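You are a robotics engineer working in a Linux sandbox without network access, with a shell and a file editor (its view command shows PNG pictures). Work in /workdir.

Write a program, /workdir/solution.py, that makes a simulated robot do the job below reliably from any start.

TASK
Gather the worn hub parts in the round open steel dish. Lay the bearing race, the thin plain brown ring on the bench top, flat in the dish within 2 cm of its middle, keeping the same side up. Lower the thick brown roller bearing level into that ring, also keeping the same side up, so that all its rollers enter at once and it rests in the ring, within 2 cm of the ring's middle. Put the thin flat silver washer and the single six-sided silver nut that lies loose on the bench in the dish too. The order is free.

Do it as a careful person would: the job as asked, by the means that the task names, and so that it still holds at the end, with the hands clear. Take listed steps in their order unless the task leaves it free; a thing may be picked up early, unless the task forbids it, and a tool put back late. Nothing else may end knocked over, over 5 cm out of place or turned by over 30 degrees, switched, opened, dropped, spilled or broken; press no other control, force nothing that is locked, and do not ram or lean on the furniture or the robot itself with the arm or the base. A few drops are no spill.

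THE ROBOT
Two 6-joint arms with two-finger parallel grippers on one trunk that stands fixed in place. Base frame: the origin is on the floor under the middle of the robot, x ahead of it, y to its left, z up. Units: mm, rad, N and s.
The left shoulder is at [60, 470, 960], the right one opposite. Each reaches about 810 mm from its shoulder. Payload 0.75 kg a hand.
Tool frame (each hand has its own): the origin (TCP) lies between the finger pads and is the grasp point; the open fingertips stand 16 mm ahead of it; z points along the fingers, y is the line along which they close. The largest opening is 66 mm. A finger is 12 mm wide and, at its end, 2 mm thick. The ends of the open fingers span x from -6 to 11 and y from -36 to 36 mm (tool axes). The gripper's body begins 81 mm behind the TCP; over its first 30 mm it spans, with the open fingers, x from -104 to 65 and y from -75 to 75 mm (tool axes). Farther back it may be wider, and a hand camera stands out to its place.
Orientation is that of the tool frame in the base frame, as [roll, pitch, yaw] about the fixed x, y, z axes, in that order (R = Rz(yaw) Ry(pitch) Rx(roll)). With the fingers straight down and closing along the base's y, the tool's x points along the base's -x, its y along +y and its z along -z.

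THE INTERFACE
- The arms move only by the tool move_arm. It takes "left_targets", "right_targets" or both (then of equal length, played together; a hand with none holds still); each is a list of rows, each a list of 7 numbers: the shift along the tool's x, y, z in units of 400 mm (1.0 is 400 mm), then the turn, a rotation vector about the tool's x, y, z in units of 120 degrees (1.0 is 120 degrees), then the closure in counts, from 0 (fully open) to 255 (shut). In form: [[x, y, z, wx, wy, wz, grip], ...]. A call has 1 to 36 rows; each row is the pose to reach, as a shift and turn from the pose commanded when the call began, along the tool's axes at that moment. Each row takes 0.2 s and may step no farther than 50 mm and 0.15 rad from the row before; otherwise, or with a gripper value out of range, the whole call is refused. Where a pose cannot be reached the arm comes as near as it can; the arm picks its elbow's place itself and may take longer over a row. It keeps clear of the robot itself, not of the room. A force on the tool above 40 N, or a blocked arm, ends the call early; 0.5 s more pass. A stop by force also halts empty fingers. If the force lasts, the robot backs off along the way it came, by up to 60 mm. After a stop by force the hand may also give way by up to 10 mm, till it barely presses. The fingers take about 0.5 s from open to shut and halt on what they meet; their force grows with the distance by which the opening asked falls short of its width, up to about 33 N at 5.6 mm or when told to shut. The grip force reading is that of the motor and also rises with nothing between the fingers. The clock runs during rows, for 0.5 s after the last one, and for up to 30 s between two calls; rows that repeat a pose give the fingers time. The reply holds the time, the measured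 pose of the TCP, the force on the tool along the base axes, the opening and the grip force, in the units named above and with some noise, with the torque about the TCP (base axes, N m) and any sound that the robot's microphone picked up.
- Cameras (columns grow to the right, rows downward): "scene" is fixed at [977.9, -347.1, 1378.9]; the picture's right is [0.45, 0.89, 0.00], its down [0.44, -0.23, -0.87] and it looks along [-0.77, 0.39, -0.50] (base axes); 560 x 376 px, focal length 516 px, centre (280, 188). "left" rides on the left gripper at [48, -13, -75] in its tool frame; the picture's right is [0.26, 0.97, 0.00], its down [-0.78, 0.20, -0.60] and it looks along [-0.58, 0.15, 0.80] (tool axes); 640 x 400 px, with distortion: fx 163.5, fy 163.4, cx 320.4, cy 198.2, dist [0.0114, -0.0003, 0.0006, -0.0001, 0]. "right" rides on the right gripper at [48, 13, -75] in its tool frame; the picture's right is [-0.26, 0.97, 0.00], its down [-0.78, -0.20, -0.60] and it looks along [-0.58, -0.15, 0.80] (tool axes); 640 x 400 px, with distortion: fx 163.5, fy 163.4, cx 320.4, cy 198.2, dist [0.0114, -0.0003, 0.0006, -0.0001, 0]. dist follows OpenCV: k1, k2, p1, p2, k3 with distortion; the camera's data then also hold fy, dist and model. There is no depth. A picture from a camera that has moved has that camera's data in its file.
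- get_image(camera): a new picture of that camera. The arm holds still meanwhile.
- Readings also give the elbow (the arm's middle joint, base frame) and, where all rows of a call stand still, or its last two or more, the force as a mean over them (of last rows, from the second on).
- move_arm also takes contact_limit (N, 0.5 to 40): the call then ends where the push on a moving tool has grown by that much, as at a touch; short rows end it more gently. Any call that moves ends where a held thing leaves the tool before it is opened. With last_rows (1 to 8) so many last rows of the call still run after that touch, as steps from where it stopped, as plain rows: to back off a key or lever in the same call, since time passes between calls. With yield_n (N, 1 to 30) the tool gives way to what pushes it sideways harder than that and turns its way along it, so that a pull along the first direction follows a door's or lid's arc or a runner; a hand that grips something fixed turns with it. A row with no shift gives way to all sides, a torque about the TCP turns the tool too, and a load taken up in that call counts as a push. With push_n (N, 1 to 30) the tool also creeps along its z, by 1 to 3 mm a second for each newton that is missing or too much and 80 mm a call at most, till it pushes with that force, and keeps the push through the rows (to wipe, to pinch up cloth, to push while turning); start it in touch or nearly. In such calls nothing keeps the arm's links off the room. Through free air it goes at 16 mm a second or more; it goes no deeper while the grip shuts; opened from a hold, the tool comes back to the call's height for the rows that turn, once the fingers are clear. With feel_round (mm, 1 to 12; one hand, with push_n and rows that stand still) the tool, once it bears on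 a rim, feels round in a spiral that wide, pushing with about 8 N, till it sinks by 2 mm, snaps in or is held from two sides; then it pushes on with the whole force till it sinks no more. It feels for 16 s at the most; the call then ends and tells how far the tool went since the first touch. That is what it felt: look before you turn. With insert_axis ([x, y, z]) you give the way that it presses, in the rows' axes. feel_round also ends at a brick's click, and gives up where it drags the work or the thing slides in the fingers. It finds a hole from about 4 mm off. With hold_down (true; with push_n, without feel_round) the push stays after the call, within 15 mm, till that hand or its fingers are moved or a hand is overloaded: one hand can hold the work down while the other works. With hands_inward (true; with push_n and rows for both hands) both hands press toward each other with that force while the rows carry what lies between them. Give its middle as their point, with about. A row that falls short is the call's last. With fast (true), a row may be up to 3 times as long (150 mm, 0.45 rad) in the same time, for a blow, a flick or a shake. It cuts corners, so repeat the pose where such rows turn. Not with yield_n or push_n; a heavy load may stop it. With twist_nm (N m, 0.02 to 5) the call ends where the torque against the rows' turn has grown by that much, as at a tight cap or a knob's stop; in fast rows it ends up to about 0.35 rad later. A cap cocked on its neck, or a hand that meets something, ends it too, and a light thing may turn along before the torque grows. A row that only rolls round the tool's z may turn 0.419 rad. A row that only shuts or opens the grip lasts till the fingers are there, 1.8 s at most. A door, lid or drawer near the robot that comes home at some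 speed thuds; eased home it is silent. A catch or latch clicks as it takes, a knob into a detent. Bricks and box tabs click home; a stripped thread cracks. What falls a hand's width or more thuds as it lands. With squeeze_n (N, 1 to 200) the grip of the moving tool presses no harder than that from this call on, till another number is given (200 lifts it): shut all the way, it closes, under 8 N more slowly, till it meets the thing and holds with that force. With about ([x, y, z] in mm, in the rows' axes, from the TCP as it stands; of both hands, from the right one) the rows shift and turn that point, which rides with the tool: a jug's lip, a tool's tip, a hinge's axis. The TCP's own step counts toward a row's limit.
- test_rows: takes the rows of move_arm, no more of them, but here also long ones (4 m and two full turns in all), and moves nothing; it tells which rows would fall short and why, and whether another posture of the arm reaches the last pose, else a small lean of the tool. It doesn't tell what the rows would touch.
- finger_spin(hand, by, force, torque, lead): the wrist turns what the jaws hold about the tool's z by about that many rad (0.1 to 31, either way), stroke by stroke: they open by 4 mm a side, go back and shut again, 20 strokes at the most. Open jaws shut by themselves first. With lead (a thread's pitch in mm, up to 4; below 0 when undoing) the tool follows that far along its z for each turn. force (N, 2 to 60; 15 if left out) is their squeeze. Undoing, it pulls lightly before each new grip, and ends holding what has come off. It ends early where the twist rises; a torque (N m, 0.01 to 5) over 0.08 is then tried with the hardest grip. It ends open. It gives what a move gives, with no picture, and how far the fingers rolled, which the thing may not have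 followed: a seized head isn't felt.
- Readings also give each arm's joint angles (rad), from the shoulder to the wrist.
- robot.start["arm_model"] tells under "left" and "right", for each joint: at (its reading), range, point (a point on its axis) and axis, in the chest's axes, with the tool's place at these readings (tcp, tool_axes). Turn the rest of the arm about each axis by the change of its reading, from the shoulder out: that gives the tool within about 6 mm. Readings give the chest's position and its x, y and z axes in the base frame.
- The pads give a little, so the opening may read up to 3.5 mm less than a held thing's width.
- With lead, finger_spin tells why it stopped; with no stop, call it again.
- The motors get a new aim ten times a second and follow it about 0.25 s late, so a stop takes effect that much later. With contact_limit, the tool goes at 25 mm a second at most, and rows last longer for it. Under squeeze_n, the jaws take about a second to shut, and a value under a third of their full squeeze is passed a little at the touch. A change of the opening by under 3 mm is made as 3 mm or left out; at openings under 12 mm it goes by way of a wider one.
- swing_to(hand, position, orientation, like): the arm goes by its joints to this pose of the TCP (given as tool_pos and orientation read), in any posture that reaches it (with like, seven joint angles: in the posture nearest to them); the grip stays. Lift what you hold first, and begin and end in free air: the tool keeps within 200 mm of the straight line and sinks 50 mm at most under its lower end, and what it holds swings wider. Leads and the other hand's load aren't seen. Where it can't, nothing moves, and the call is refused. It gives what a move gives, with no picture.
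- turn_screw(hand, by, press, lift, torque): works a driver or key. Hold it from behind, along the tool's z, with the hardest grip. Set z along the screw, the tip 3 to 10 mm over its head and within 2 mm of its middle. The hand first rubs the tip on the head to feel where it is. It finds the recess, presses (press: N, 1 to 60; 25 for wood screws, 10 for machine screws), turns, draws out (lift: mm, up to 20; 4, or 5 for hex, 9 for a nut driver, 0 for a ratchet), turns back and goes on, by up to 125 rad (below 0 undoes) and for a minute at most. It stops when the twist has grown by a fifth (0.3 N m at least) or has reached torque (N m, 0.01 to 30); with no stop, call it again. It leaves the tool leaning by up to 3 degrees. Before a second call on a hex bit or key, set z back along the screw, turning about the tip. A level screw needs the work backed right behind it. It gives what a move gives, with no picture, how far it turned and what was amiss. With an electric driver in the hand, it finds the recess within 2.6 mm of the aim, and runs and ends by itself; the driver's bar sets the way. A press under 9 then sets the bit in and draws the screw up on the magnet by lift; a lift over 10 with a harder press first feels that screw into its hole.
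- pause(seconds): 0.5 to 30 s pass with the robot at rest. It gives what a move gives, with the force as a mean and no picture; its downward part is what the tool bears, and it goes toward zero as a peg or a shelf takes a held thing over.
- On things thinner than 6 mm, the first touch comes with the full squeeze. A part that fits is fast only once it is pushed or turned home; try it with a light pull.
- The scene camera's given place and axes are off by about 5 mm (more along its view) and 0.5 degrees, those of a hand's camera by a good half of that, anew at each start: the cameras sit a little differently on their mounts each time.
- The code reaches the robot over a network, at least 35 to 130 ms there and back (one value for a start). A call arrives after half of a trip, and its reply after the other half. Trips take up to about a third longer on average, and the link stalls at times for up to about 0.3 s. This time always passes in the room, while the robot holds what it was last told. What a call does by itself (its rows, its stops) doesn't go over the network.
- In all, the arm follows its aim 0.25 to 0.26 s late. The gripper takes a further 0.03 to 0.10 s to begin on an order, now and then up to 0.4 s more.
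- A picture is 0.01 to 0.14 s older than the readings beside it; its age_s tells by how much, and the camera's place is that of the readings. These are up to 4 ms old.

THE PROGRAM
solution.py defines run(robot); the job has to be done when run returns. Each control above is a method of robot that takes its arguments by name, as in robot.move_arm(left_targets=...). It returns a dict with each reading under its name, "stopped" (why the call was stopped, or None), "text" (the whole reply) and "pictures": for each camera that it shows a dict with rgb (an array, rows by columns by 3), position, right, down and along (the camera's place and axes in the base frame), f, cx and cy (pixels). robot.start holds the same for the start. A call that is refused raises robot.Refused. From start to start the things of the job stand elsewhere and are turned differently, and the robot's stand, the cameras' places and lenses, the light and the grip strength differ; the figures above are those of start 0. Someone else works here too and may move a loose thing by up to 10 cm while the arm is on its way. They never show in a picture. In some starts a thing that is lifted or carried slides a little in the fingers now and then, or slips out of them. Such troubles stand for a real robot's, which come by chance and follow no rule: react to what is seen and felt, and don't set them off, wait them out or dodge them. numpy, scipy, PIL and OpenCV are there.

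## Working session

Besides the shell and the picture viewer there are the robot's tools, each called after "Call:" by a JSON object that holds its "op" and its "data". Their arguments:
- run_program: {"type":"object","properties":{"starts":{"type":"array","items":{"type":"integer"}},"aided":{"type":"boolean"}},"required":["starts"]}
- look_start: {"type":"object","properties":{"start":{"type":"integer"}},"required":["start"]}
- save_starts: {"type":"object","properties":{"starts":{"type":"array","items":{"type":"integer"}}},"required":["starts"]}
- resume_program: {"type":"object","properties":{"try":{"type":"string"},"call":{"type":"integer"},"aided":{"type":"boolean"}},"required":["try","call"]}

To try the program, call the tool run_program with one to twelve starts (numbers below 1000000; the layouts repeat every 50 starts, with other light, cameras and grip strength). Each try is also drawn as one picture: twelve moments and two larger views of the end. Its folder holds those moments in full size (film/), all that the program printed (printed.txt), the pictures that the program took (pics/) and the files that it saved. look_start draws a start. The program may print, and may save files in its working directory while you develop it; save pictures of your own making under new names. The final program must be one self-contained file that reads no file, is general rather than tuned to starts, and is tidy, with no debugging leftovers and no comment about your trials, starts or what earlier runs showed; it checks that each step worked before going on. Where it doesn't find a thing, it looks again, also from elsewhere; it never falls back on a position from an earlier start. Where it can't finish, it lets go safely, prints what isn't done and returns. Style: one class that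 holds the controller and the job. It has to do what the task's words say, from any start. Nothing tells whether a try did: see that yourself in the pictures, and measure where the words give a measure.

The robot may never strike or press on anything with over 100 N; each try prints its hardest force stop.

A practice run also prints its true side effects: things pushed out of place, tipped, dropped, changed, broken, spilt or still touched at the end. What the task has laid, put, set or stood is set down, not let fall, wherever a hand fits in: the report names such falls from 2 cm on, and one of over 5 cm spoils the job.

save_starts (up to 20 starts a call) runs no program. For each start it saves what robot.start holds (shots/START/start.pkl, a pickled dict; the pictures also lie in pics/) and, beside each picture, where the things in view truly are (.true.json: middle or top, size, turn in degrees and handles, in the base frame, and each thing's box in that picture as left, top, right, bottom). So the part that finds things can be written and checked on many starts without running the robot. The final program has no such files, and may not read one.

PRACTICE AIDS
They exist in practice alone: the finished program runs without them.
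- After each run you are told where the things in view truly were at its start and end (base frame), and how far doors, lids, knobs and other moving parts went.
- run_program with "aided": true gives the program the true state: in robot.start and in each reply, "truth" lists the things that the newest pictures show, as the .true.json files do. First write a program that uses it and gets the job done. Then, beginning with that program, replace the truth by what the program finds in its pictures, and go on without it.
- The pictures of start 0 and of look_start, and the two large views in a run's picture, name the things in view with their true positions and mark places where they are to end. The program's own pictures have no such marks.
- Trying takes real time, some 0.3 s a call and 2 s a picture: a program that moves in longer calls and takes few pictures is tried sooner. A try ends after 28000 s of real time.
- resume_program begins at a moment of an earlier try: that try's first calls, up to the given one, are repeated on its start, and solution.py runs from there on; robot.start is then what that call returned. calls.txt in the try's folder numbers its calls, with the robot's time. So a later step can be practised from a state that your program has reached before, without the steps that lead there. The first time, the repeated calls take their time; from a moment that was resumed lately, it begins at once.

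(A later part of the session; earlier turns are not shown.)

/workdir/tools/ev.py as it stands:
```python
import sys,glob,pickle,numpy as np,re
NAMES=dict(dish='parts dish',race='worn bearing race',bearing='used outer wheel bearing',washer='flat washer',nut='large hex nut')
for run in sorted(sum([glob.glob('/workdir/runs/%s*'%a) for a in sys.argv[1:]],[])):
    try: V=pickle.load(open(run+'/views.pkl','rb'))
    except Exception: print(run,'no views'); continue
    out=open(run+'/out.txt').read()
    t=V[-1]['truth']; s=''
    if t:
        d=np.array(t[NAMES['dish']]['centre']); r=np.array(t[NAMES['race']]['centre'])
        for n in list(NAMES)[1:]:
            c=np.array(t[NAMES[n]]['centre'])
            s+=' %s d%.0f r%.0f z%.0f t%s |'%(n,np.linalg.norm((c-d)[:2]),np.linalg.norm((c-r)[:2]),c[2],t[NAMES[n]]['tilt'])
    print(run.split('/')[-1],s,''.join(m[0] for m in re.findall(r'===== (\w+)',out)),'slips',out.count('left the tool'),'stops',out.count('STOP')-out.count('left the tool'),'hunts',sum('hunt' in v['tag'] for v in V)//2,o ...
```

Call:
{"op": "run_program", "data": {"starts": [400,401,402,403,404,405,406,407,408,409,410,411], "aided": true}}

```text
start 400: the program ran to its end; ended at 198 s after 105 calls; force stops 0; side effects: none; picture: runs/057_start400/film.png
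truly, at the start (base frame, mm): worn bearing race middle [333.0, 105.0, 907.0], turned -114.0 degrees; dish top [530.0, -3.0, 914.0], turned 25.0 degrees; used outer wheel bearing middle [338.0, -158.0, 908.0], turned -13.0 degrees; flat washer middle [385.0, 13.0, 901.0], turned 57.0 degrees; parts dish middle [530.0, -3.0, 921.0], turned 25.0 degrees; large hex nut middle [370.0, -100.0, 905.0], turned -90.0 degrees; hand ratchet middle [550.0, 318.0, 910.0], turned -90.0 degrees; grease brush middle [399.0, 463.0, 904.0], turned -89.0 degrees
truly, at the end (base frame, mm): worn bearing race middle [530.0, -4.0, 921.0], turned -150.0 degrees; dish top [531.0, -4.0, 914.0], turned 25.0 degrees; used outer wheel bearing middle [530.0, -4.0, 926.0], turned 8.0 degrees; flat washer middle [574.0, 19.0, 915.0], turned 56.0 degrees; parts dish middle [531.0, -4.0, 921.0], turned 25.0 degrees; large hex nut middle [567.0, -39.0, 919.0], turned -105.0 degrees; grease brush middle [399.0, 463.0, 904.0], turned -89.0 degrees; hand ratchet drive square middle [550.0, 410.0, 921.0], turned to -0.0 degrees (shut 0.0, open 360.0); hand ratchet middle [550.0, 318.0, 910.0], turned -90.0 degrees; red shop rag middle [430.0, 629.0, 903.0], its own corners [[311.0, 744.0, 901.0], [316.0, 517.0, 901.0], [549.0, 518.0, 901.0], [550.0, 744.0, 901.0]], 97% lying open; short socket middle [610.0, -495.0, 917.0], turned -139.0 degrees; short socket middle [618.0, -474.0, 918.0], turned -35.0 degrees; short socket middle [604.0, -516.0, 917.0], turned -107.0 degrees; short socket middle [624.0, -450.0, 918.0], turned -109.0 degrees; short socket middle [633.0, -424.0, 918.0], turned -105.0 degrees; short socket middle [641.0, -396.0, 918.0], turned -103.0 degrees
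truly, parts that move: hand ratchet reverse lever turns from -30 (shut) to 30 (open) degrees: -30 at the start, -30 to -30 on the way, -30 at the end; hand ratchet drive square turns from 0 (shut) to 360 (open) degrees: -0 at the start, -0 to -0 on the way, -0 at the end; cordless ratchet trigger slides from 0 (shut) to 4 (open) mm: -0 at the start, -0 to -0 on the way, -0 at the end; cordless ratchet reverse lever turns from -30 (shut) to 30 (open) degrees: -30 at the start, -30 to -30 on the way, -30 at the end; cordless ratchet drive square turns from 0 (shut) to 360 (open) degrees: 0 at the start, 0 to 0 on the way, 0 at the end; universal joint head turns from -28 (shut) to 28 (open) degrees: 13 at the start, 13 to 13 on the way, 13 at the end
All parts are in the dish.

start 401: the program ran to its end; ended at 198 s after 108 calls; force stops 0; side effects: none; picture: runs/057_start401/film.png
truly, at the start (base frame, mm): worn bearing race middle [498.0, 2.0, 907.0], turned 44.0 degrees; dish top [519.0, -144.0, 914.0], turned -175.0 degrees; used outer wheel bearing middle [471.0, -275.0, 908.0], turned -37.0 degrees; flat washer middle [384.0, -27.0, 901.0], turned -93.0 degrees; parts dish middle [519.0, -144.0, 921.0], turned -175.0 degrees; large hex nut middle [370.0, -200.0, 905.0], turned -90.0 degrees; red shop rag middle [430.0, 529.0, 903.0], its own corners [[311.0, 644.0, 901.0], [316.0, 417.0, 901.0], [549.0, 418.0, 901.0], [550.0, 644.0, 901.0]], 97% lying open; grease brush middle [399.0, 363.0, 904.0], turned -89.0 degrees; hub dust cap middle [610.0, 530.0, 920.0], turned -90.0 degrees; hand ratchet reverse lever middle [546.0, 281.0, 919.0], turned to -30.0 degrees (shut -30.0, open 30.0); hub dust cap middle [630.0, 620.0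, 920.0], turned -90.0 degrees; cordless ratchet drive square middle [680.0, 350.0, 931.0], turned to 0.0 degrees (shut 0.0, open 360.0); hand ratchet middle [550.0, 218.0, 910.0], turned -90.0 degrees; cordless ratchet reverse lever middle [676.0, 319.0, 929.0], turned to -30.0 degrees (shut -30.0, open 30.0); short socket middle [641.0, -496.0, 918.0], turned -103.0 degrees; short socket middle [633.0, -524.0, 918.0], turned -105.0 degrees
truly, at the end (base frame, mm): worn bearing race middle [533.0, -139.0, 921.0], turned 6.0 degrees; dish top [519.0, -144.0, 914.0], turned -175.0 degrees; used outer wheel bearing middle [533.0, -139.0, 926.0], turned -27.0 degrees; flat washer middle [478.0, -154.0, 915.0], turned -117.0 degrees; parts dish middle [519.0, -144.0, 921.0], turned -175.0 degrees; large hex nut middle [509.0, -187.0, 919.0], turned -48.0 degrees; grease brush middle [399.0, 363.0, 904.0], turned -89.0 degrees; red shop rag middle [430.0, 529.0, 903.0], its own corners [[311.0, 644.0, 901.0], [316.0, 417.0, 901.0], [549.0, 418.0, 901.0], [550.0, 644.0, 901.0]], 97% lying open; hand ratchet drive square middle [550.0, 310.0, 921.0], turned to -0.0 degrees (shut 0.0, open 360.0); hand ratchet reverse lever middle [546.0, 281.0, 919.0], turned to -30.0 degrees (shut -30.0, open 30.0); hand ratchet middle [550.0, 218.0, 910.0], turned -90.0 degrees; hub dust cap middle [610.0, 530.0, 920.0], turned -90.0 degrees; short socket middle [641.0, -496.0, 918.0], turned -103.0 degrees; short socket middle [633.0, -524.0, 918.0], turned -105.0 degrees; short socket middle [624.0, -550.0, 918.0], turned -109.0 degrees; short socket middle [618.0, -574.0, 918.0], turned -35.0 degrees
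truly, parts that move: hand ratchet reverse lever turns from -30 (shut) to 30 (open) degrees: -30 at the start, -30 to -30 on the way, -30 at the end; cordless ratchet drive square turns from 0 (shut) to 360 (open) degrees: 0 at the start, 0 to 0 on the way, 0 at the end; cordless ratchet reverse lever turns from -30 (shut) to 30 (open) degrees: -30 at the start, -30 to -30 on the way, -30 at the end; cordless ratchet trigger slides from 0 (shut) to 4 (open) mm: -0 at the start, -0 to -0 on the way, -0 at the end; hand ratchet drive square turns from 0 (shut) to 360 (open) degrees: -0 at the start, -0 to -0 on the way, -0 at the end
All parts are in the dish.

start 402: the program ran to its end; ended at 235 s after 129 calls; force stops 0; side effects: none; picture: runs/057_start402/film.png
truly, at the start (base frame, mm): worn bearing race middle [306.0, -47.0, 907.0], turned -133.0 degrees; dish top [470.0, -67.0, 914.0], turned -98.0 degrees; used outer wheel bearing middle [368.0, -375.0, 908.0], turned 6.0 degrees; flat washer middle [272.0, -154.0, 901.0], turned 35.0 degrees; parts dish middle [470.0, -67.0, 921.0], turned -98.0 degrees; large hex nut middle [320.0, -200.0, 905.0], turned -90.0 degrees; red shop rag middle [380.0, 529.0, 903.0], its own corners [[261.0, 644.0, 901.0], [266.0, 417.0, 901.0], [499.0, 418.0, 901.0], [500.0, 644.0, 901.0]], 97% lying open; grease brush middle [348.0, 363.0, 904.0], turned -89.0 degrees; hand ratchet drive square middle [500.0, 310.0, 921.0], turned to -0.0 degrees (shut 0.0, open 360.0); hub dust cap middle [560.0, 530.0, 920.0], turned -90.0 degrees; hand ratchet reverse lever middle [496.0, 281.0, 919.0], turned to -30.0 degrees (shut -30.0, open 30.0); hub dust cap middle [580.0, 620.0, 920.0], turned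 -90.0 degrees; hand ratchet middle [500.0, 218.0, 910.0], turned -90.0 degrees; cordless ratchet drive square middle [630.0, 350.0, 931.0], turned to 0.0 degrees (shut 0.0, open 360.0); short socket middle [591.0, -496.0, 918.0], turned -103.0 degrees; short socket middle [583.0, -524.0, 918.0], turned -105.0 degrees
truly, at the end (base frame, mm): worn bearing race middle [476.0, -56.0, 921.0], turned -149.0 degrees; dish top [470.0, -67.0, 914.0], turned -98.0 degrees; used outer wheel bearing middle [476.0, -56.0, 926.0], turned 35.0 degrees; parts dish middle [470.0, -67.0, 921.0], turned -98.0 degrees; grease brush middle [348.0, 363.0, 904.0], turned -89.0 degrees; red shop rag middle [380.0, 529.0, 903.0], its own corners [[261.0, 644.0, 901.0], [266.0, 417.0, 901.0], [499.0, 418.0, 901.0], [500.0, 644.0, 901.0]], 97% lying open; hand ratchet drive square middle [500.0, 310.0, 921.0], turned to -0.0 degrees (shut 0.0, open 360.0); hand ratchet reverse lever middle [496.0, 281.0, 919.0], turned to -30.0 degrees (shut -30.0, open 30.0); hand ratchet middle [500.0, 218.0, 910.0], turned -90.0 degrees; hub dust cap middle [560.0, 530.0, 920.0], turned -90.0 degrees; short socket middle [591.0, -496.0, 918.0], turned -103.0 degrees; short socket middle [583.0, -524.0, 918.0], turned -105.0 degrees; cordless ratchet drive square middle [630.0, 350.0, 931.0], turned to 0.0 degrees (shut 0.0, open 360.0); cordless ratchet reverse lever middle [626.0, 319.0, 929.0], turned to -30.0 degrees (shut -30.0, open 30.0); short socket middle [560.0, -595.0, 917.0], turned -139.0 degrees; socket tray middle [604.0, -518.0, 919.0], turned -105.0 degrees
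truly, parts that move: hand ratchet drive square turns from 0 (shut) to 360 (open) degrees: -0 at the start, -0 to -0 on the way, -0 at the end; hand ratchet reverse lever turns from -30 (shut) to 30 (open) degrees: -30 at the start, -30 to -30 on the way, -30 at the end; cordless ratchet drive square turns from 0 (shut) to 360 (open) degrees: 0 at the start, 0 to 0 on the way, 0 at the end; cordless ratchet trigger slides from 0 (shut) to 4 (open) mm: -0 at the start, -0 to -0 on the way, -0 at the end; cordless ratchet reverse lever turns from -30 (shut) to 30 (open) degrees: -30 at the start, -30 to -30 on the way, -30 at the end
All parts are in the dish.

start 403: the program ran to its end; ended at 179 s after 101 calls; force stops 0; side effects: none; picture: runs/057_start403/film.png
truly, at the start (base frame, mm): worn bearing race middle [414.0, 53.0, 907.0], turned 3.0 degrees; dish top [478.0, -98.0, 914.0], turned 17.0 degrees; used outer wheel bearing middle [378.0, -250.0, 908.0], turned 122.0 degrees; flat washer middle [279.0, -129.0, 901.0], turned 150.0 degrees; parts dish middle [478.0, -98.0, 921.0], turned 17.0 degrees; large hex nut middle [320.0, -150.0, 905.0], turned -90.0 degrees; hand ratchet middle [500.0, 268.0, 910.0], turned -90.0 degrees; battery pack middle [630.0, 149.0, 921.0], turned 97.0 degrees; grease brush middle [349.0, 413.0, 904.0], turned -89.0 degrees; hand ratchet drive square middle [500.0, 360.0, 921.0], turned to -0.0 degrees (shut 0.0, open 360.0); cordless ratchet trigger middle [630.0, 240.0, 946.0], slid to -0.0 (shut 0.0, open 4.0)
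truly, at the end (base frame, mm): worn bearing race middle [485.0, -87.0, 921.0], turned -14.0 degrees; dish top [478.0, -98.0, 914.0], turned 17.0 degrees; used outer wheel bearing middle [486.0, -86.0, 926.0], turned 129.0 degrees; flat washer middle [459.0, -134.0, 915.0], turned 166.0 degrees; parts dish middle [478.0, -98.0, 921.0], turned 17.0 degrees; large hex nut middle [438.0, -98.0, 919.0], turned -134.0 degrees; grease brush middle [349.0, 413.0, 904.0], turned -89.0 degrees; hand ratchet drive square middle [500.0, 360.0, 921.0], turned to -0.0 degrees (shut 0.0, open 360.0); hand ratchet reverse lever middle [496.0, 331.0, 919.0], turned to -30.0 degrees (shut -30.0, open 30.0); red shop rag middle [380.0, 579.0, 903.0], its own corners [[261.0, 694.0, 901.0], [266.0, 467.0, 901.0], [499.0, 468.0, 901.0], [500.0, 694.0, 901.0]], 97% lying open; hand ratchet middle [500.0, 268.0, 910.0], turned -90.0 degrees; short socket middle [583.0, -474.0, 918.0], turned -105.0 degrees; short socket middle [574.0, -500.0, 918.0], turned -109.0 degrees; short socket middle [591.0, -446.0, 918.0], turned -103.0 degrees; socket tray middle [604.0, -468.0, 919.0], turned -105.0 degrees; deep socket middle [618.0, -492.0, 935.0], turned -85.0 degrees
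truly, parts that move: hand ratchet drive square turns from 0 (shut) to 360 (open) degrees: -0 at the start, -0 to -0 on the way, -0 at the end; cordless ratchet trigger slides from 0 (shut) to 4 (open) mm: -0 at the start, -0 to -0 on the way, -0 at the end; universal joint head turns from -28 (shut) to 28 (open) degrees: 13 at the start, 13 to 13 on the way, 13 at the end; hand ratchet reverse lever turns from -30 (shut) to 30 (open) degrees: -30 at the start, -30 to -30 on the way, -30 at the end; cordless ratchet reverse lever turns from -30 (shut) to 30 (open) degrees: -30 at the start, -30 to -30 on the way, -30 at the end; cordless ratchet drive square turns from 0 (shut) to 360 (open) degrees: 0 at the start, 0 to 0 on the way, 0 at the end
All parts are in the dish.

start 404: the program ran to its end; ended at 231 s after 131 calls; force stops 1, the hardest at 40 N; side effects: none; picture: runs/057_start404/film.png
truly, at the start (base frame, mm): worn bearing race middle [500.0, 160.0, 907.0], turned -90.0 degrees; dish top [583.0, 12.0, 914.0], turned 116.0 degrees; used outer wheel bearing middle [532.0, -249.0, 908.0], turned -83.0 degrees; flat washer middle [386.0, 111.0, 901.0], turned -29.0 degrees; parts dish middle [583.0, 12.0, 921.0], turned 116.0 degrees; large hex nut middle [420.0, -50.0, 905.0], turned -90.0 degrees
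truly, at the end (base frame, mm): worn bearing race middle [587.0, 2.0, 921.0], turned -61.0 degrees; dish top [581.0, 13.0, 914.0], turned 113.0 degrees; used outer wheel bearing middle [587.0, 2.0, 926.0], turned -26.0 degrees; flat washer middle [552.0, 43.0, 915.0], turned -30.0 degrees; parts dish middle [581.0, 13.0, 921.0], turned 113.0 degrees; large hex nut middle [619.0, 36.0, 919.0], turned -16.0 degrees; grease brush middle [449.0, 513.0, 904.0], turned -89.0 degrees; hand ratchet drive square middle [600.0, 460.0, 921.0], turned to -0.0 degrees (shut 0.0, open 360.0); hand ratchet middle [600.0, 368.0, 910.0], turned -90.0 degrees; red shop rag middle [480.0, 679.0, 903.0], its own corners [[361.0, 794.0, 901.0], [366.0, 567.0, 901.0], [599.0, 568.0, 901.0], [600.0, 794.0, 901.0]], 97% lying open; short socket middle [649.0, -486.0, 917.0], turned -131.0 degrees; short socket middle [654.0, -466.0, 917.0], turned -107.0 degrees; short socket middle [643.0, -506.0, 917.0], turned -111.0 degrees; short socket middle [660.0, -445.0, 917.0], turned -139.0 degrees; short socket middle [668.0, -424.0, 918.0], turned -35.0 degrees; short socket middle [674.0, -400.0, 918.0], turned -109.0 degrees
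truly, parts that move: universal joint head turns from -28 (shut) to 28 (open) degrees: 13 at the start, 13 to 13 on the way, 13 at the end; hand ratchet drive square turns from 0 (shut) to 360 (open) degrees: -0 at the start, -0 to -0 on the way, -0 at the end; cordless ratchet trigger slides from 0 (shut) to 4 (open) mm: -0 at the start, -0 to -0 on the way, -0 at the end; hand ratchet reverse lever turns from -30 (shut) to 30 (open) degrees: -30 at the start, -30 to -30 on the way, -30 at the end
All parts are in the dish.

start 405: the program ran to its end; ended at 195 s after 107 calls; force stops 0; side effects: none; picture: runs/057_start405/film.png
truly, at the start (base frame, mm): worn bearing race middle [468.0, 108.0, 907.0], turned -123.0 degrees; dish top [457.0, -48.0, 914.0], turned 83.0 degrees; used outer wheel bearing middle [355.0, -248.0, 908.0], turned 155.0 degrees; flat washer middle [316.0, 82.0, 901.0], turned 87.0 degrees; parts dish middle [457.0, -48.0, 921.0], turned 83.0 degrees; large hex nut middle [320.0, -100.0, 905.0], turned -90.0 degrees; hand ratchet middle [500.0, 318.0, 910.0], turned -90.0 degrees; short socket middle [591.0, -396.0, 918.0], turned -103.0 degrees; deep socket middle [669.0, -280.0, 935.0], turned 45.0 degrees; deep socket middle [664.0, -300.0, 935.0], turned 15.0 degrees; deep socket middle [658.0, -321.0, 935.0], turned 95.0 degrees; battery pack middle [630.0, 199.0, 921.0], turned 97.0 degrees; short socket middle [583.0, -424.0, 918.0], turned -105.0 degrees; deep socket middle [652.0, -342.0, 935.0], turned 25.0 degrees; deep socket middle [644.0, -364.0, 935.0], turned 65.0 degrees; deep socket middle [636.0, -388.0, 935.0], turned -83.0 degrees
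truly, at the end (base frame, mm): worn bearing race middle [459.0, -55.0, 921.0], turned -176.0 degrees; dish top [457.0, -48.0, 914.0], turned 84.0 degrees; used outer wheel bearing middle [460.0, -55.0, 926.0], turned 164.0 degrees; flat washer middle [491.0, -14.0, 915.0], turned 63.0 degrees; parts dish middle [457.0, -48.0, 921.0], turned 84.0 degrees; large hex nut middle [447.0, -3.0, 919.0], turned -28.0 degrees; grease brush middle [349.0, 463.0, 904.0], turned -89.0 degrees; hand ratchet drive square middle [500.0, 410.0, 921.0], turned to -0.0 degrees (shut 0.0, open 360.0); hand ratchet middle [500.0, 318.0, 910.0], turned -90.0 degrees; short socket middle [568.0, -474.0, 918.0], turned -35.0 degrees; short socket middle [560.0, -495.0, 917.0], turned -139.0 degrees; short socket middle [574.0, -450.0, 918.0], turned -109.0 degrees; short socket middle [554.0, -516.0, 917.0], turned -107.0 degrees; red shop rag middle [380.0, 629.0, 903.0], its own corners [[261.0, 744.0, 901.0], [266.0, 517.0, 901.0], [499.0, 518.0, 901.0], [500.0, 744.0, 901.0]], 97% lying open; short socket middle [583.0, -424.0, 918.0], turned -105.0 degrees; short socket middle [591.0, -396.0, 918.0], turned -103.0 degrees
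truly, parts that move: universal joint head turns from -28 (shut) to 28 (open) degrees: 13 at the start, 13 to 13 on the way, 13 at the end; hand ratchet drive square turns from 0 (shut) to 360 (open) degrees: -0 at the start, -0 to -0 on the way, -0 at the end; cordless ratchet trigger slides from 0 (shut) to 4 (open) mm: -0 at the start, -0 to -0 on the way, -0 at the end; hand ratchet reverse lever turns from -30 (shut) to 30 (open) degrees: -30 at the start, -30 to -30 on the way, -30 at the end; cordless ratchet reverse lever turns from -30 (shut) to 30 (open) degrees: -30 at the start, -30 to -30 on the way, -30 at the end; cordless ratchet drive square turns from 0 (shut) to 360 (open) degrees: 0 at the start, 0 to 0 on the way, 0 at the end
All parts are in the dish.

start 406: the program ran to its end; ended at 191 s after 108 calls; force stops 0; side effects: none; picture: runs/057_start406/film.png
truly, at the start (base frame, mm): worn bearing race middle [436.0, 7.0, 907.0], turned 79.0 degrees; dish top [488.0, -136.0, 914.0], turned -162.0 degrees; used outer wheel bearing middle [461.0, -410.0, 908.0], turned -106.0 degrees; flat washer middle [320.0, -74.0, 901.0], turned -48.0 degrees; parts dish middle [488.0, -136.0, 921.0], turned -162.0 degrees; large hex nut middle [370.0, -200.0, 905.0], turned -90.0 degrees; red shop rag middle [430.0, 529.0, 903.0], its own corners [[311.0, 644.0, 901.0], [316.0, 417.0, 901.0], [549.0, 418.0, 901.0], [550.0, 644.0, 901.0]], 97% lying open; grease brush middle [398.0, 363.0, 904.0], turned -89.0 degrees; hub dust cap middle [610.0, 530.0, 920.0], turned -90.0 degrees; hub dust cap middle [630.0, 620.0, 920.0], turned -90.0 degrees; short socket middle [641.0, -496.0, 918.0], turned -103.0 degrees; short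 socket middle [633.0, -524.0, 918.0], turned -105.0 degrees; short socket middle [625.0, -550.0, 918.0], turned -109.0 degrees; short socket middle [618.0, -574.0, 918.0], turned -35.0 degrees; cordless ratchet drive square middle [680.0, 350.0, 931.0], turned to 0.0 degrees (shut 0.0, open 360.0); hand ratchet middle [550.0, 218.0, 910.0], turned -90.0 degrees
truly, at the end (base frame, mm): worn bearing race middle [489.0, -121.0, 921.0], turned 68.0 degrees; dish top [488.0, -136.0, 914.0], turned -162.0 degrees; used outer wheel bearing middle [490.0, -121.0, 926.0], turned -76.0 degrees; parts dish middle [488.0, -136.0, 921.0], turned -162.0 degrees; grease brush middle [398.0, 363.0, 904.0], turned -89.0 degrees; red shop rag middle [430.0, 529.0, 903.0], its own corners [[311.0, 644.0, 901.0], [316.0, 417.0, 901.0], [549.0, 418.0, 901.0], [550.0, 644.0, 901.0]], 97% lying open; hand ratchet drive square middle [550.0, 310.0, 921.0], turned to -0.0 degrees (shut 0.0, open 360.0); hand ratchet reverse lever middle [546.0, 281.0, 919.0], turned to -30.0 degrees (shut -30.0, open 30.0); hand ratchet middle [550.0, 218.0, 910.0], turned -90.0 degrees; hub dust cap middle [610.0, 530.0, 920.0], turned -90.0 degrees; short socket middle [641.0, -496.0, 918.0], turned -103.0 degrees; short socket middle [633.0, -524.0, 918.0], turned -105.0 degrees; short socket middle [625.0, -550.0, 918.0], turned -109.0 degrees; short socket middle [604.0, -616.0, 917.0], turned -107.0 degrees; cordless ratchet drive square middle [680.0, 350.0, 931.0], turned to 0.0 degrees (shut 0.0, open 360.0); socket tray middle [654.0, -518.0, 919.0], turned -105.0 degrees
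truly, parts that move: cordless ratchet drive square turns from 0 (shut) to 360 (open) degrees: 0 at the start, 0 to 0 on the way, 0 at the end; cordless ratchet trigger slides from 0 (shut) to 4 (open) mm: -0 at the start, -0 to -0 on the way, -0 at the end; hand ratchet drive square turns from 0 (shut) to 360 (open) degrees: -0 at the start, -0 to -0 on the way, -0 at the end; hand ratchet reverse lever turns from -30 (shut) to 30 (open) degrees: -30 at the start, -30 to -30 on the way, -30 at the end; cordless ratchet reverse lever turns from -30 (shut) to 30 (open) degrees: -30 at the start, -30 to -30 on the way, -30 at the end
All parts are in the dish.

start 407: the program ran to its end; ended at 229 s after 124 calls; force stops 0; side effects: none; picture: runs/057_start407/film.png
truly, at the start (base frame, mm): worn bearing race middle [359.0, 43.0, 907.0], turned 1.0 degrees; dish top [460.0, -80.0, 914.0], turned -90.0 degrees; used outer wheel bearing middle [331.0, -320.0, 908.0], turned 83.0 degrees; flat washer middle [287.0, -108.0, 901.0], turned 148.0 degrees; parts dish middle [460.0, -80.0, 921.0], turned -90.0 degrees; large hex nut middle [320.0, -150.0, 905.0], turned -90.0 degrees; grease brush middle [348.0, 413.0, 904.0], turned -89.0 degrees; red shop rag middle [380.0, 579.0, 903.0], its own corners [[261.0, 694.0, 901.0], [266.0, 467.0, 901.0], [499.0, 468.0, 901.0], [500.0, 694.0, 901.0]], 97% lying open; hand ratchet drive square middle [500.0, 360.0, 921.0], turned to -0.0 degrees (shut 0.0, open 360.0); hub dust cap middle [560.0, 580.0, 920.0], turned -90.0 degrees; cordless ratchet drive square middle [630.0, 400.0, 931.0], turned to 0.0 degrees (shut 0.0, open 360.0); hand ratchet middle [500.0, 268.0, 910.0], turned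 -90.0 degrees; cordless ratchet reverse lever middle [626.0, 369.0, 929.0], turned to -30.0 degrees (shut -30.0, open 30.0); hub dust cap middle [580.0, 670.0, 920.0], turned -90.0 degrees; short socket middle [591.0, -446.0, 918.0], turned -103.0 degrees; cordless ratchet middle [630.0, 289.0, 921.0], turned 100.0 degrees
truly, at the end (base frame, mm): worn bearing race middle [462.0, -70.0, 921.0], turned -9.0 degrees; dish top [460.0, -80.0, 914.0], turned -90.0 degrees; used outer wheel bearing middle [462.0, -70.0, 926.0], turned 99.0 degrees; parts dish middle [460.0, -80.0, 921.0], turned -90.0 degrees; large hex nut middle [509.0, -78.0, 919.0], turned -178.0 degrees; grease brush middle [348.0, 413.0, 904.0], turned -89.0 degrees; hand ratchet drive square middle [500.0, 360.0, 921.0], turned to -0.0 degrees (shut 0.0, open 360.0); hand ratchet reverse lever middle [496.0, 331.0, 919.0], turned to -30.0 degrees (shut -30.0, open 30.0); red shop rag middle [380.0, 579.0, 903.0], its own corners [[261.0, 694.0, 901.0], [266.0, 467.0, 901.0], [499.0, 468.0, 901.0], [500.0, 694.0, 901.0]], 97% lying open; hand ratchet middle [500.0, 268.0, 910.0], turned -90.0 degrees; short socket middle [583.0, -474.0, 918.0], turned -105.0 degrees; short socket middle [575.0, -500.0, 918.0], turned -109.0 degrees; short socket middle [591.0, -446.0, 918.0], turned -103.0 degrees; socket tray middle [604.0, -468.0, 919.0], turned -105.0 degrees; deep socket middle [619.0, -492.0, 935.0], turned -85.0 degrees; hub dust cap middle [560.0, 580.0, 920.0], turned -90.0 degrees
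truly, parts that move: hand ratchet drive square turns from 0 (shut) to 360 (open) degrees: -0 at the start, -0 to -0 on the way, -0 at the end; cordless ratchet drive square turns from 0 (shut) to 360 (open) degrees: 0 at the start, 0 to 0 on the way, 0 at the end; cordless ratchet reverse lever turns from -30 (shut) to 30 (open) degrees: -30 at the start, -30 to -30 on the way, -30 at the end; cordless ratchet trigger slides from 0 (shut) to 4 (open) mm: -0 at the start, -0 to -0 on the way, -0 at the end; hand ratchet reverse lever turns from -30 (shut) to 30 (open) degrees: -30 at the start, -30 to -30 on the way, -30 at the end
All parts are in the dish.

start 408: the program ran to its end; ended at 218 s after 120 calls; force stops 0; side effects: none; picture: runs/057_start408/film.png
truly, at the start (base frame, mm): worn bearing race middle [336.0, 223.0, 907.0], turned -2.0 degrees; dish top [460.0, 120.0, 914.0], turned -90.0 degrees; used outer wheel bearing middle [434.0, -30.0, 908.0], turned -54.0 degrees; flat washer middle [271.0, 134.0, 901.0], turned 102.0 degrees; parts dish middle [460.0, 120.0, 921.0], turned -90.0 degrees; large hex nut middle [320.0, 50.0, 905.0], turned -90.0 degrees; hand ratchet middle [500.0, 468.0, 910.0], turned -90.0 degrees; short socket middle [591.0, -246.0, 918.0], turned -103.0 degrees; short socket middle [583.0, -274.0, 918.0], turned -105.0 degrees; battery pack middle [630.0, 349.0, 921.0], turned 97.0 degrees; short socket middle [575.0, -300.0, 918.0], turned -109.0 degrees; grease brush middle [348.0, 613.0, 904.0], turned -89.0 degrees; cordless ratchet trigger middle [630.0, 440.0, 946.0], slid to -0.0 (shut 0.0, open 4.0); deep socket middle [658.0, -171.0, 935.0], turned 95.0 degrees; deep socket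 middle [652.0, -192.0, 935.0], turned 25.0 degrees; deep socket middle [644.0, -214.0, 935.0], turned 65.0 degrees
truly, at the end (base frame, mm): worn bearing race middle [459.0, 108.0, 921.0], turned -1.0 degrees; dish top [460.0, 120.0, 914.0], turned -90.0 degrees; used outer wheel bearing middle [460.0, 107.0, 927.0], turned -43.0 degrees; flat washer middle [438.0, 160.0, 915.0], turned 105.0 degrees; parts dish middle [460.0, 120.0, 921.0], turned -90.0 degrees; large hex nut middle [509.0, 119.0, 919.0], turned -30.0 degrees; hand ratchet middle [500.0, 468.0, 910.0], turned -90.0 degrees; short socket middle [543.0, -406.0, 917.0], turned -111.0 degrees; short socket middle [549.0, -386.0, 917.0], turned -131.0 degrees; short socket middle [554.0, -366.0, 917.0], turned -107.0 degrees; short socket middle [560.0, -345.0, 917.0], turned -139.0 degrees; short socket middle [568.0, -324.0, 918.0], turned -35.0 degrees; short socket middle [575.0, -300.0, 918.0], turned -109.0 degrees; cordless ratchet trigger middle [630.0, 440.0, 946.0], slid to -0.0 (shut 0.0, open 4.0); short socket middle [583.0, -274.0, 918.0], turned -105.0 degrees; battery pack middle [630.0, 349.0, 921.0], turned 97.0 degrees
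truly, parts that move: cordless ratchet trigger slides from 0 (shut) to 4 (open) mm: -0 at the start, -0 to -0 on the way, -0 at the end; hand ratchet reverse lever turns from -30 (shut) to 30 (open) degrees: -30 at the start, -30 to -30 on the way, -30 at the end
All parts are in the dish.

start 409: the program ran to its end; ended at 183 s after 99 calls; force stops 0; side effects: none; picture: runs/057_start409/film.png
truly, at the start (base frame, mm): worn bearing race middle [472.0, -30.0, 907.0], turned -123.0 degrees; dish top [426.0, -183.0, 914.0], turned 177.0 degrees; used outer wheel bearing middle [444.0, -315.0, 908.0], turned -64.0 degrees; flat washer middle [268.0, -96.0, 901.0], turned -47.0 degrees; parts dish middle [426.0, -183.0, 921.0], turned 177.0 degrees; large hex nut middle [320.0, -200.0, 905.0], turned -90.0 degrees; red shop rag middle [380.0, 529.0, 903.0], its own corners [[261.0, 644.0, 901.0], [266.0, 417.0, 901.0], [499.0, 418.0, 901.0], [500.0, 644.0, 901.0]], 97% lying open; grease brush middle [349.0, 363.0, 904.0], turned -89.0 degrees; hub dust cap middle [560.0, 530.0, 920.0], turned -90.0 degrees; hand ratchet drive square middle [500.0, 310.0, 921.0], turned to -0.0 degrees (shut 0.0, open 360.0); hand ratchet reverse lever middle [496.0, 281.0, 919.0], turned to -30.0 degrees (shut -30.0, open 30.0); hub dust cap middle [580.0, 620.0, 920.0], turned -90.0 degrees; short socket middle [591.0, -496.0, 918.0], turned -103.0 degrees; short socket middle [583.0, -524.0, 918.0], turned -105.0 degrees; cordless ratchet drive square middle [630.0, 350.0, 931.0], turned to 0.0 degrees (shut 0.0, open 360.0); short socket middle [574.0, -550.0, 918.0], turned -109.0 degrees
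truly, at the end (base frame, mm): worn bearing race middle [423.0, -172.0, 921.0], turned -127.0 degrees; dish top [426.0, -183.0, 914.0], turned 176.0 degrees; used outer wheel bearing middle [423.0, -172.0, 926.0], turned -48.0 degrees; flat washer middle [415.0, -224.0, 915.0], turned -31.0 degrees; parts dish middle [426.0, -183.0, 921.0], turned 176.0 degrees; large hex nut middle [474.0, -170.0, 919.0], turned -103.0 degrees; grease brush middle [349.0, 363.0, 904.0], turned -89.0 degrees; red shop rag middle [380.0, 529.0, 903.0], its own corners [[261.0, 644.0, 901.0], [266.0, 417.0, 901.0], [499.0, 418.0, 901.0], [500.0, 644.0, 901.0]], 97% lying open; hand ratchet drive square middle [500.0, 310.0, 921.0], turned to -0.0 degrees (shut 0.0, open 360.0); hand ratchet reverse lever middle [496.0, 281.0, 919.0], turned to -30.0 degrees (shut -30.0, open 30.0); hand ratchet middle [500.0, 218.0, 910.0], turned -90.0 degrees; hub dust cap middle [560.0, 530.0, 920.0], turned -90.0 degrees; short socket middle [591.0, -496.0, 918.0], turned -103.0 degrees; short socket middle [583.0, -524.0, 918.0], turned -105.0 degrees; cordless ratchet drive square middle [630.0, 350.0, 931.0], turned to 0.0 degrees (shut 0.0, open 360.0); cordless ratchet reverse lever middle [626.0, 319.0, 929.0], turned to -30.0 degrees (shut -30.0, open 30.0)
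truly, parts that move: hand ratchet drive square turns from 0 (shut) to 360 (open) degrees: -0 at the start, -0 to -0 on the way, -0 at the end; hand ratchet reverse lever turns from -30 (shut) to 30 (open) degrees: -30 at the start, -30 to -30 on the way, -30 at the end; cordless ratchet drive square turns from 0 (shut) to 360 (open) degrees: 0 at the start, 0 to 0 on the way, 0 at the end; cordless ratchet trigger slides from 0 (shut) to 4 (open) mm: -0 at the start, -0 to -0 on the way, -0 at the end; cordless ratchet reverse lever turns from -30 (shut) to 30 (open) degrees: -30 at the start, -30 to -30 on the way, -30 at the end
All parts are in the dish.

start 410: the program ran to its end; ended at 364 s after 183 calls; force stops 0; side effects: none; picture: runs/057_start410/film.png
truly, at the start (base frame, mm): worn bearing race middle [450.0, 60.0, 907.0], turned -90.0 degrees; dish top [503.0, -70.0, 914.0], turned 90.0 degrees; used outer wheel bearing middle [457.0, -217.0, 908.0], turned 118.0 degrees; flat washer middle [332.0, -26.0, 901.0], turned -38.0 degrees; parts dish middle [503.0, -70.0, 921.0], turned 90.0 degrees; large hex nut middle [370.0, -150.0, 905.0], turned -90.0 degrees; hand ratchet middle [550.0, 268.0, 910.0], turned -90.0 degrees; grease brush middle [398.0, 413.0, 904.0], turned -89.0 degrees
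truly, at the end (base frame, mm): worn bearing race middle [503.0, -50.0, 921.0], turned -89.0 degrees; dish top [503.0, -68.0, 914.0], turned 91.0 degrees; used outer wheel bearing middle [503.0, -50.0, 926.0], turned 72.0 degrees; flat washer middle [483.0, -105.0, 915.0], turned -44.0 degrees; parts dish middle [503.0, -68.0, 921.0], turned 91.0 degrees; large hex nut middle [552.0, -67.0, 919.0], turned -97.0 degrees; grease brush middle [398.0, 413.0, 904.0], turned -89.0 degrees; red shop rag middle [430.0, 579.0, 903.0], its own corners [[311.0, 694.0, 901.0], [316.0, 467.0, 901.0], [549.0, 468.0, 901.0], [550.0, 694.0, 901.0]], 97% lying open; hand ratchet drive square middle [550.0, 360.0, 921.0], turned to -0.0 degrees (shut 0.0, open 360.0); hand ratchet middle [550.0, 268.0, 910.0], turned -90.0 degrees; short socket middle [625.0, -500.0, 918.0], turned -109.0 degrees; short socket middle [633.0, -474.0, 918.0], turned -105.0 degrees; short socket middle [618.0, -524.0, 918.0], turned -35.0 degrees; short socket middle [641.0, -446.0, 918.0], turned -103.0 degrees; socket tray middle [654.0, -468.0, 919.0], turned -105.0 degrees; deep socket middle [669.0, -492.0, 935.0], turned -85.0 degrees
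truly, parts that move: universal joint head turns from -28 (shut) to 28 (open) degrees: 13 at the start, 13 to 13 on the way, 13 at the end; hand ratchet reverse lever turns from -30 (shut) to 30 (open) degrees: -30 at the start, -30 to -30 on the way, -30 at the end; hand ratchet drive square turns from 0 (shut) to 360 (open) degrees: -0 at the start, -0 to -0 on the way, -0 at the end; cordless ratchet trigger slides from 0 (shut) to 4 (open) mm: -0 at the start, -0 to -0 on the way, -0 at the end; cordless ratchet reverse lever turns from -30 (shut) to 30 (open) degrees: -30 at the start, -30 to -30 on the way, -30 at the end; cordless ratchet drive square turns from 0 (shut) to 360 (open) degrees: 0 at the start, 0 to 0 on the way, 0 at the end
All parts are in the dish.

start 411: the program ran to its end; ended at 186 s after 101 calls; force stops 0; side effects: none; picture: runs/057_start411/film.png
truly, at the start (base frame, mm): worn bearing race middle [312.0, 107.0, 907.0], turned -37.0 degrees; dish top [479.0, 66.0, 914.0], turned -80.0 degrees; used outer wheel bearing middle [392.0, -286.0, 908.0], turned -149.0 degrees; flat washer middle [356.0, -11.0, 901.0], turned 46.0 degrees; parts dish middle [479.0, 66.0, 921.0], turned -80.0 degrees; large hex nut middle [320.0, -100.0, 905.0], turned -90.0 degrees; hand ratchet middle [500.0, 318.0, 910.0], turned -90.0 degrees; short socket middle [591.0, -396.0, 918.0], turned -103.0 degrees; deep socket middle [669.0, -280.0, 935.0], turned 45.0 degrees; deep socket middle [664.0, -300.0, 935.0], turned 15.0 degrees; deep socket middle [658.0, -321.0, 935.0], turned 95.0 degrees; battery pack middle [630.0, 199.0, 921.0], turned 97.0 degrees; short socket middle [583.0, -424.0, 918.0], turned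 -105.0 degrees; deep socket middle [652.0, -342.0, 935.0], turned 25.0 degrees; grease brush middle [349.0, 463.0, 904.0], turned -89.0 degrees; deep socket middle [644.0, -364.0, 935.0], turned 65.0 degrees
truly, at the end (base frame, mm): worn bearing race middle [481.0, 58.0, 921.0], turned -31.0 degrees; dish top [479.0, 66.0, 914.0], turned -80.0 degrees; used outer wheel bearing middle [481.0, 58.0, 926.0], turned -85.0 degrees; flat washer middle [448.0, 98.0, 915.0], turned 61.0 degrees; parts dish middle [479.0, 66.0, 921.0], turned -80.0 degrees; large hex nut middle [529.0, 66.0, 919.0], turned -25.0 degrees; hand ratchet middle [500.0, 318.0, 910.0], turned -90.0 degrees; short socket middle [568.0, -474.0, 918.0], turned -35.0 degrees; short socket middle [560.0, -495.0, 917.0], turned -139.0 degrees; short socket middle [574.0, -450.0, 918.0], turned -109.0 degrees; short socket middle [554.0, -516.0, 917.0], turned -107.0 degrees; short socket middle [583.0, -424.0, 918.0], turned -105.0 degrees; short socket middle [549.0, -536.0, 917.0], turned -131.0 degrees; short socket middle [591.0, -396.0, 918.0], turned -103.0 degrees; socket tray middle [604.0, -418.0, 919.0], turned -105.0 degrees; deep socket middle [618.0, -442.0, 935.0], turned -85.0 degrees
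truly, parts that move: hand ratchet drive square turns from 0 (shut) to 360 (open) degrees: -0 at the start, -0 to -0 on the way, -0 at the end; cordless ratchet trigger slides from 0 (shut) to 4 (open) mm: -0 at the start, -0 to -0 on the way, -0 at the end; hand ratchet reverse lever turns from -30 (shut) to 30 (open) degrees: -30 at the start, -30 to -30 on the way, -30 at the end; cordless ratchet reverse lever turns from -30 (shut) to 30 (open) degrees: -30 at the start, -30 to -30 on the way, -30 at the end
All parts are in the dish.
```

```bash
cd /workdir; python3 tools/ev.py 057; grep -E '=====|HUNT|plan|STOP|closed|down|left the' runs/057_start410/out.txt | cut -c1-200; echo; grep -E -B3 -A2 'STOP' runs/057_start404/out.txt | cut -c1-200
```

```text
057_start400  race d1 r0 z921 t0 | bearing d1 r0 z926 t1 | washer d49 r50 z915 t0 | nut d50 r51 z919 t0 | wnrb slips 0 stops 0 hunts 0 All parts are in the dish.
057_start401  race d15 r0 z921 t0 | bearing d15 r0 z926 t1 | washer d42 r57 z915 t0 | nut d44 r54 z919 t0 | wnrrb slips 0 stops 0 hunts 0 All parts are in the dish.
057_start402  race d13 r0 z921 t0 | bearing d13 r0 z926 t1 | washer d45 r57 z915 t0 | nut d50 r45 z919 t0 | wwnrb slips 1 stops 0 hunts 1 All parts are in the dish.
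057_start403  race d13 r0 z921 t0 | bearing d14 r1 z926 t1 | washer d41 r54 z915 t0 | nut d40 r48 z919 t0 | wnrb slips 0 stops 0 hunts 0 All parts are in the dish.
057_start404  race d13 r0 z921 t0 | bearing d13 r0 z926 t1 | washer d42 r54 z915 t0 | nut d44 r47 z919 t0 | wwnrrb slips 1 stops 1 hunts 1 All parts are in the dish.
057_start405  race d7 r0 z921 t0 | bearing d8 r1 z926 t1 | washer d48 r52 z915 t0 | nut d46 r53 z919 t0 | wnrb slips 0 stops 0 hunts 0 All parts are in the dish.
057_start406  race d15 r0 z921 t0 | bearing d15 r1 z926 t1 | washer d42 r57 z915 t0 | nut d50 r47 z919 t0 | wwnrb slips 0 stops 0 hunts 0 All parts are in the dish.
057_start407  race d10 r0 z921 t0 | bearing d10 r0 z926 t1 | washer d47 r56 z915 t0 | nut d49 r48 z919 t0 | wwnrb slips 1 stops 0 hunts 1 All parts are in the dish.
057_start408  race d12 r0 z921 t0 | bearing d13 r1 z927 t2 | washer d46 r56 z915 t0 | nut d49 r51 z919 t0 | wwnrb slips 1 stops 0 hunts 1 All parts are in the dish.
057_start409  race d11 r0 z921 t0 | bearing d11 r0 z926 t1 | washer d42 r53 z915 t0 | nut d50 r51 z919 t0 | wnrb slips 0 stops 0 hunts 0 All parts are in the dish.
057_start410  race d18 r0 z921 t0 | bearing d18 r0 z926 t1 | washer d42 r59 z915 t0 | nut d49 r52 z919 t0 | wnrbbrb slips 1 stops 0 hunts 3 All parts are in the dish.
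057_start411  race d8 r0 z921 t0 | bearing d8 r0 z926 t1 | washer d45 r52 z915 t0 | nut d50 r49 z919 t0 | wnrb slips 0 stops 0 hunts 0 All parts are in the dish.
       ===== washer 1 False
       plan washer 6.43 ('right', array([6., 6.]), '0.2 6.2')
       closed 24.60 9.10 [-0.   0.6  1.2]
       down [1.7 1.1 1.1]
       ===== nut 1 False
       plan nut 12.35 ('right', array([39., 39.]), '2.2 10.1')
       closed 20.50 33.60 [-0.7  0.5  0.2]
       down [ 0.6  0.4 -0.1]
       ===== race 1 False
       plan race 5.86 ('right', array([33., 33.]), '1.2 4.7')
       closed 6.60 32.50 [ 0.7 -0.6 -1.5]
       down [1.  1.4 0.8]
       ===== bearing 1 False
       plan bearing 1.64 ('right', array([27., 27.]), '0.9 0.7')
       closed 55.40 33.00 [-0.6 -0.1  0.9]
   STOP 91 move_arm stopped in row 4 (right hand): the held thing left the tool; the commanded pose is now the measured one
       down [1.6 0.1 2.8]
   HUNT bearing [489.9 -36.8 918.7] 4 TRUE [491.0, -41.0, 927.0] 5 [915.0, 939.0]
       ===== bearing 2 True
       plan bearing inf None
       plan bearing 3.94 ('right', array([27., 27.]), '2.1 1.8')
       closed 55.90 33.30 [ 0.   1.4 -0.5]
       down [1.1 1.9 0. ]
       ===== race 3 False
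       plan race 5.16 ('right', array([27., 27.]), '0.7 4.5')
       closed 5.90 33.10 [-0.6  0.6  0.7]
       down [ 1.2  2.7 -0.3]
       ===== bearing 2 False
       plan bearing 1.41 ('right', array([27., 27.]), '0.7 0.7')
       closed 55.90 32.60 [ 0.1 -0.6  0.3]
       down [1.9 2.5 0.6]

       find race 7 0.75 [499.4 158.5 900. ] 0.00
   69 t131 l to [488.  130.5 921.1] err [0.5 0.1 0. ] [-0.1 -0.   0. ] el 1.68 F [ 2 -4  6] w 23.7 0.2
       closed 5.90 32.40 [ 0.7  0.4 -0.2]
   STOP 72 move_arm stopped in row 6 (left hand): the held thing left the tool; the commanded pose is now the measured one
   72 t136 l to [488.8 130.9 982.1] err [0.7 0.8 0.8] [ 0.  -0.2  0.3] el 1.59 F [0 0 1] w 0.0 25.4
   75 t141 l to [ 453.   141.7 1043.4] err [-0.6  0.1 -3.5] [0.1 0.6 0.1] el 1.60 F [  1   1 -10] w 12.9 0.0
--
       find dish 7 0.64 [580.1  11.9 900. ] 0.00
       find washer 7 0.75 [551.4  41.9 914. ] 0.00
       find nut 7 0.79 [617.6  35.4 914. ] 0.00
   STOP 92 move_arm stopped in row 3 (left hand): the force on the tool passed its limit at 40 N (the readings are from after the stop); the commanded pose is now the measured one
   92 t169 l nu [556.3  -7.5 981. ] err [ 0.7  0.5 -6.1] [0.8 1.1 0. ] el 0.61 F [-6  7 -1] w 5.9 33.2
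   93 t170 l to [556.3  -7.5 942. ] err [-1.2 -0.8 -6.9] [0.2 0.8 0. ] el 0.79 F [ 28 -23   2] w 5.9 32.8
```

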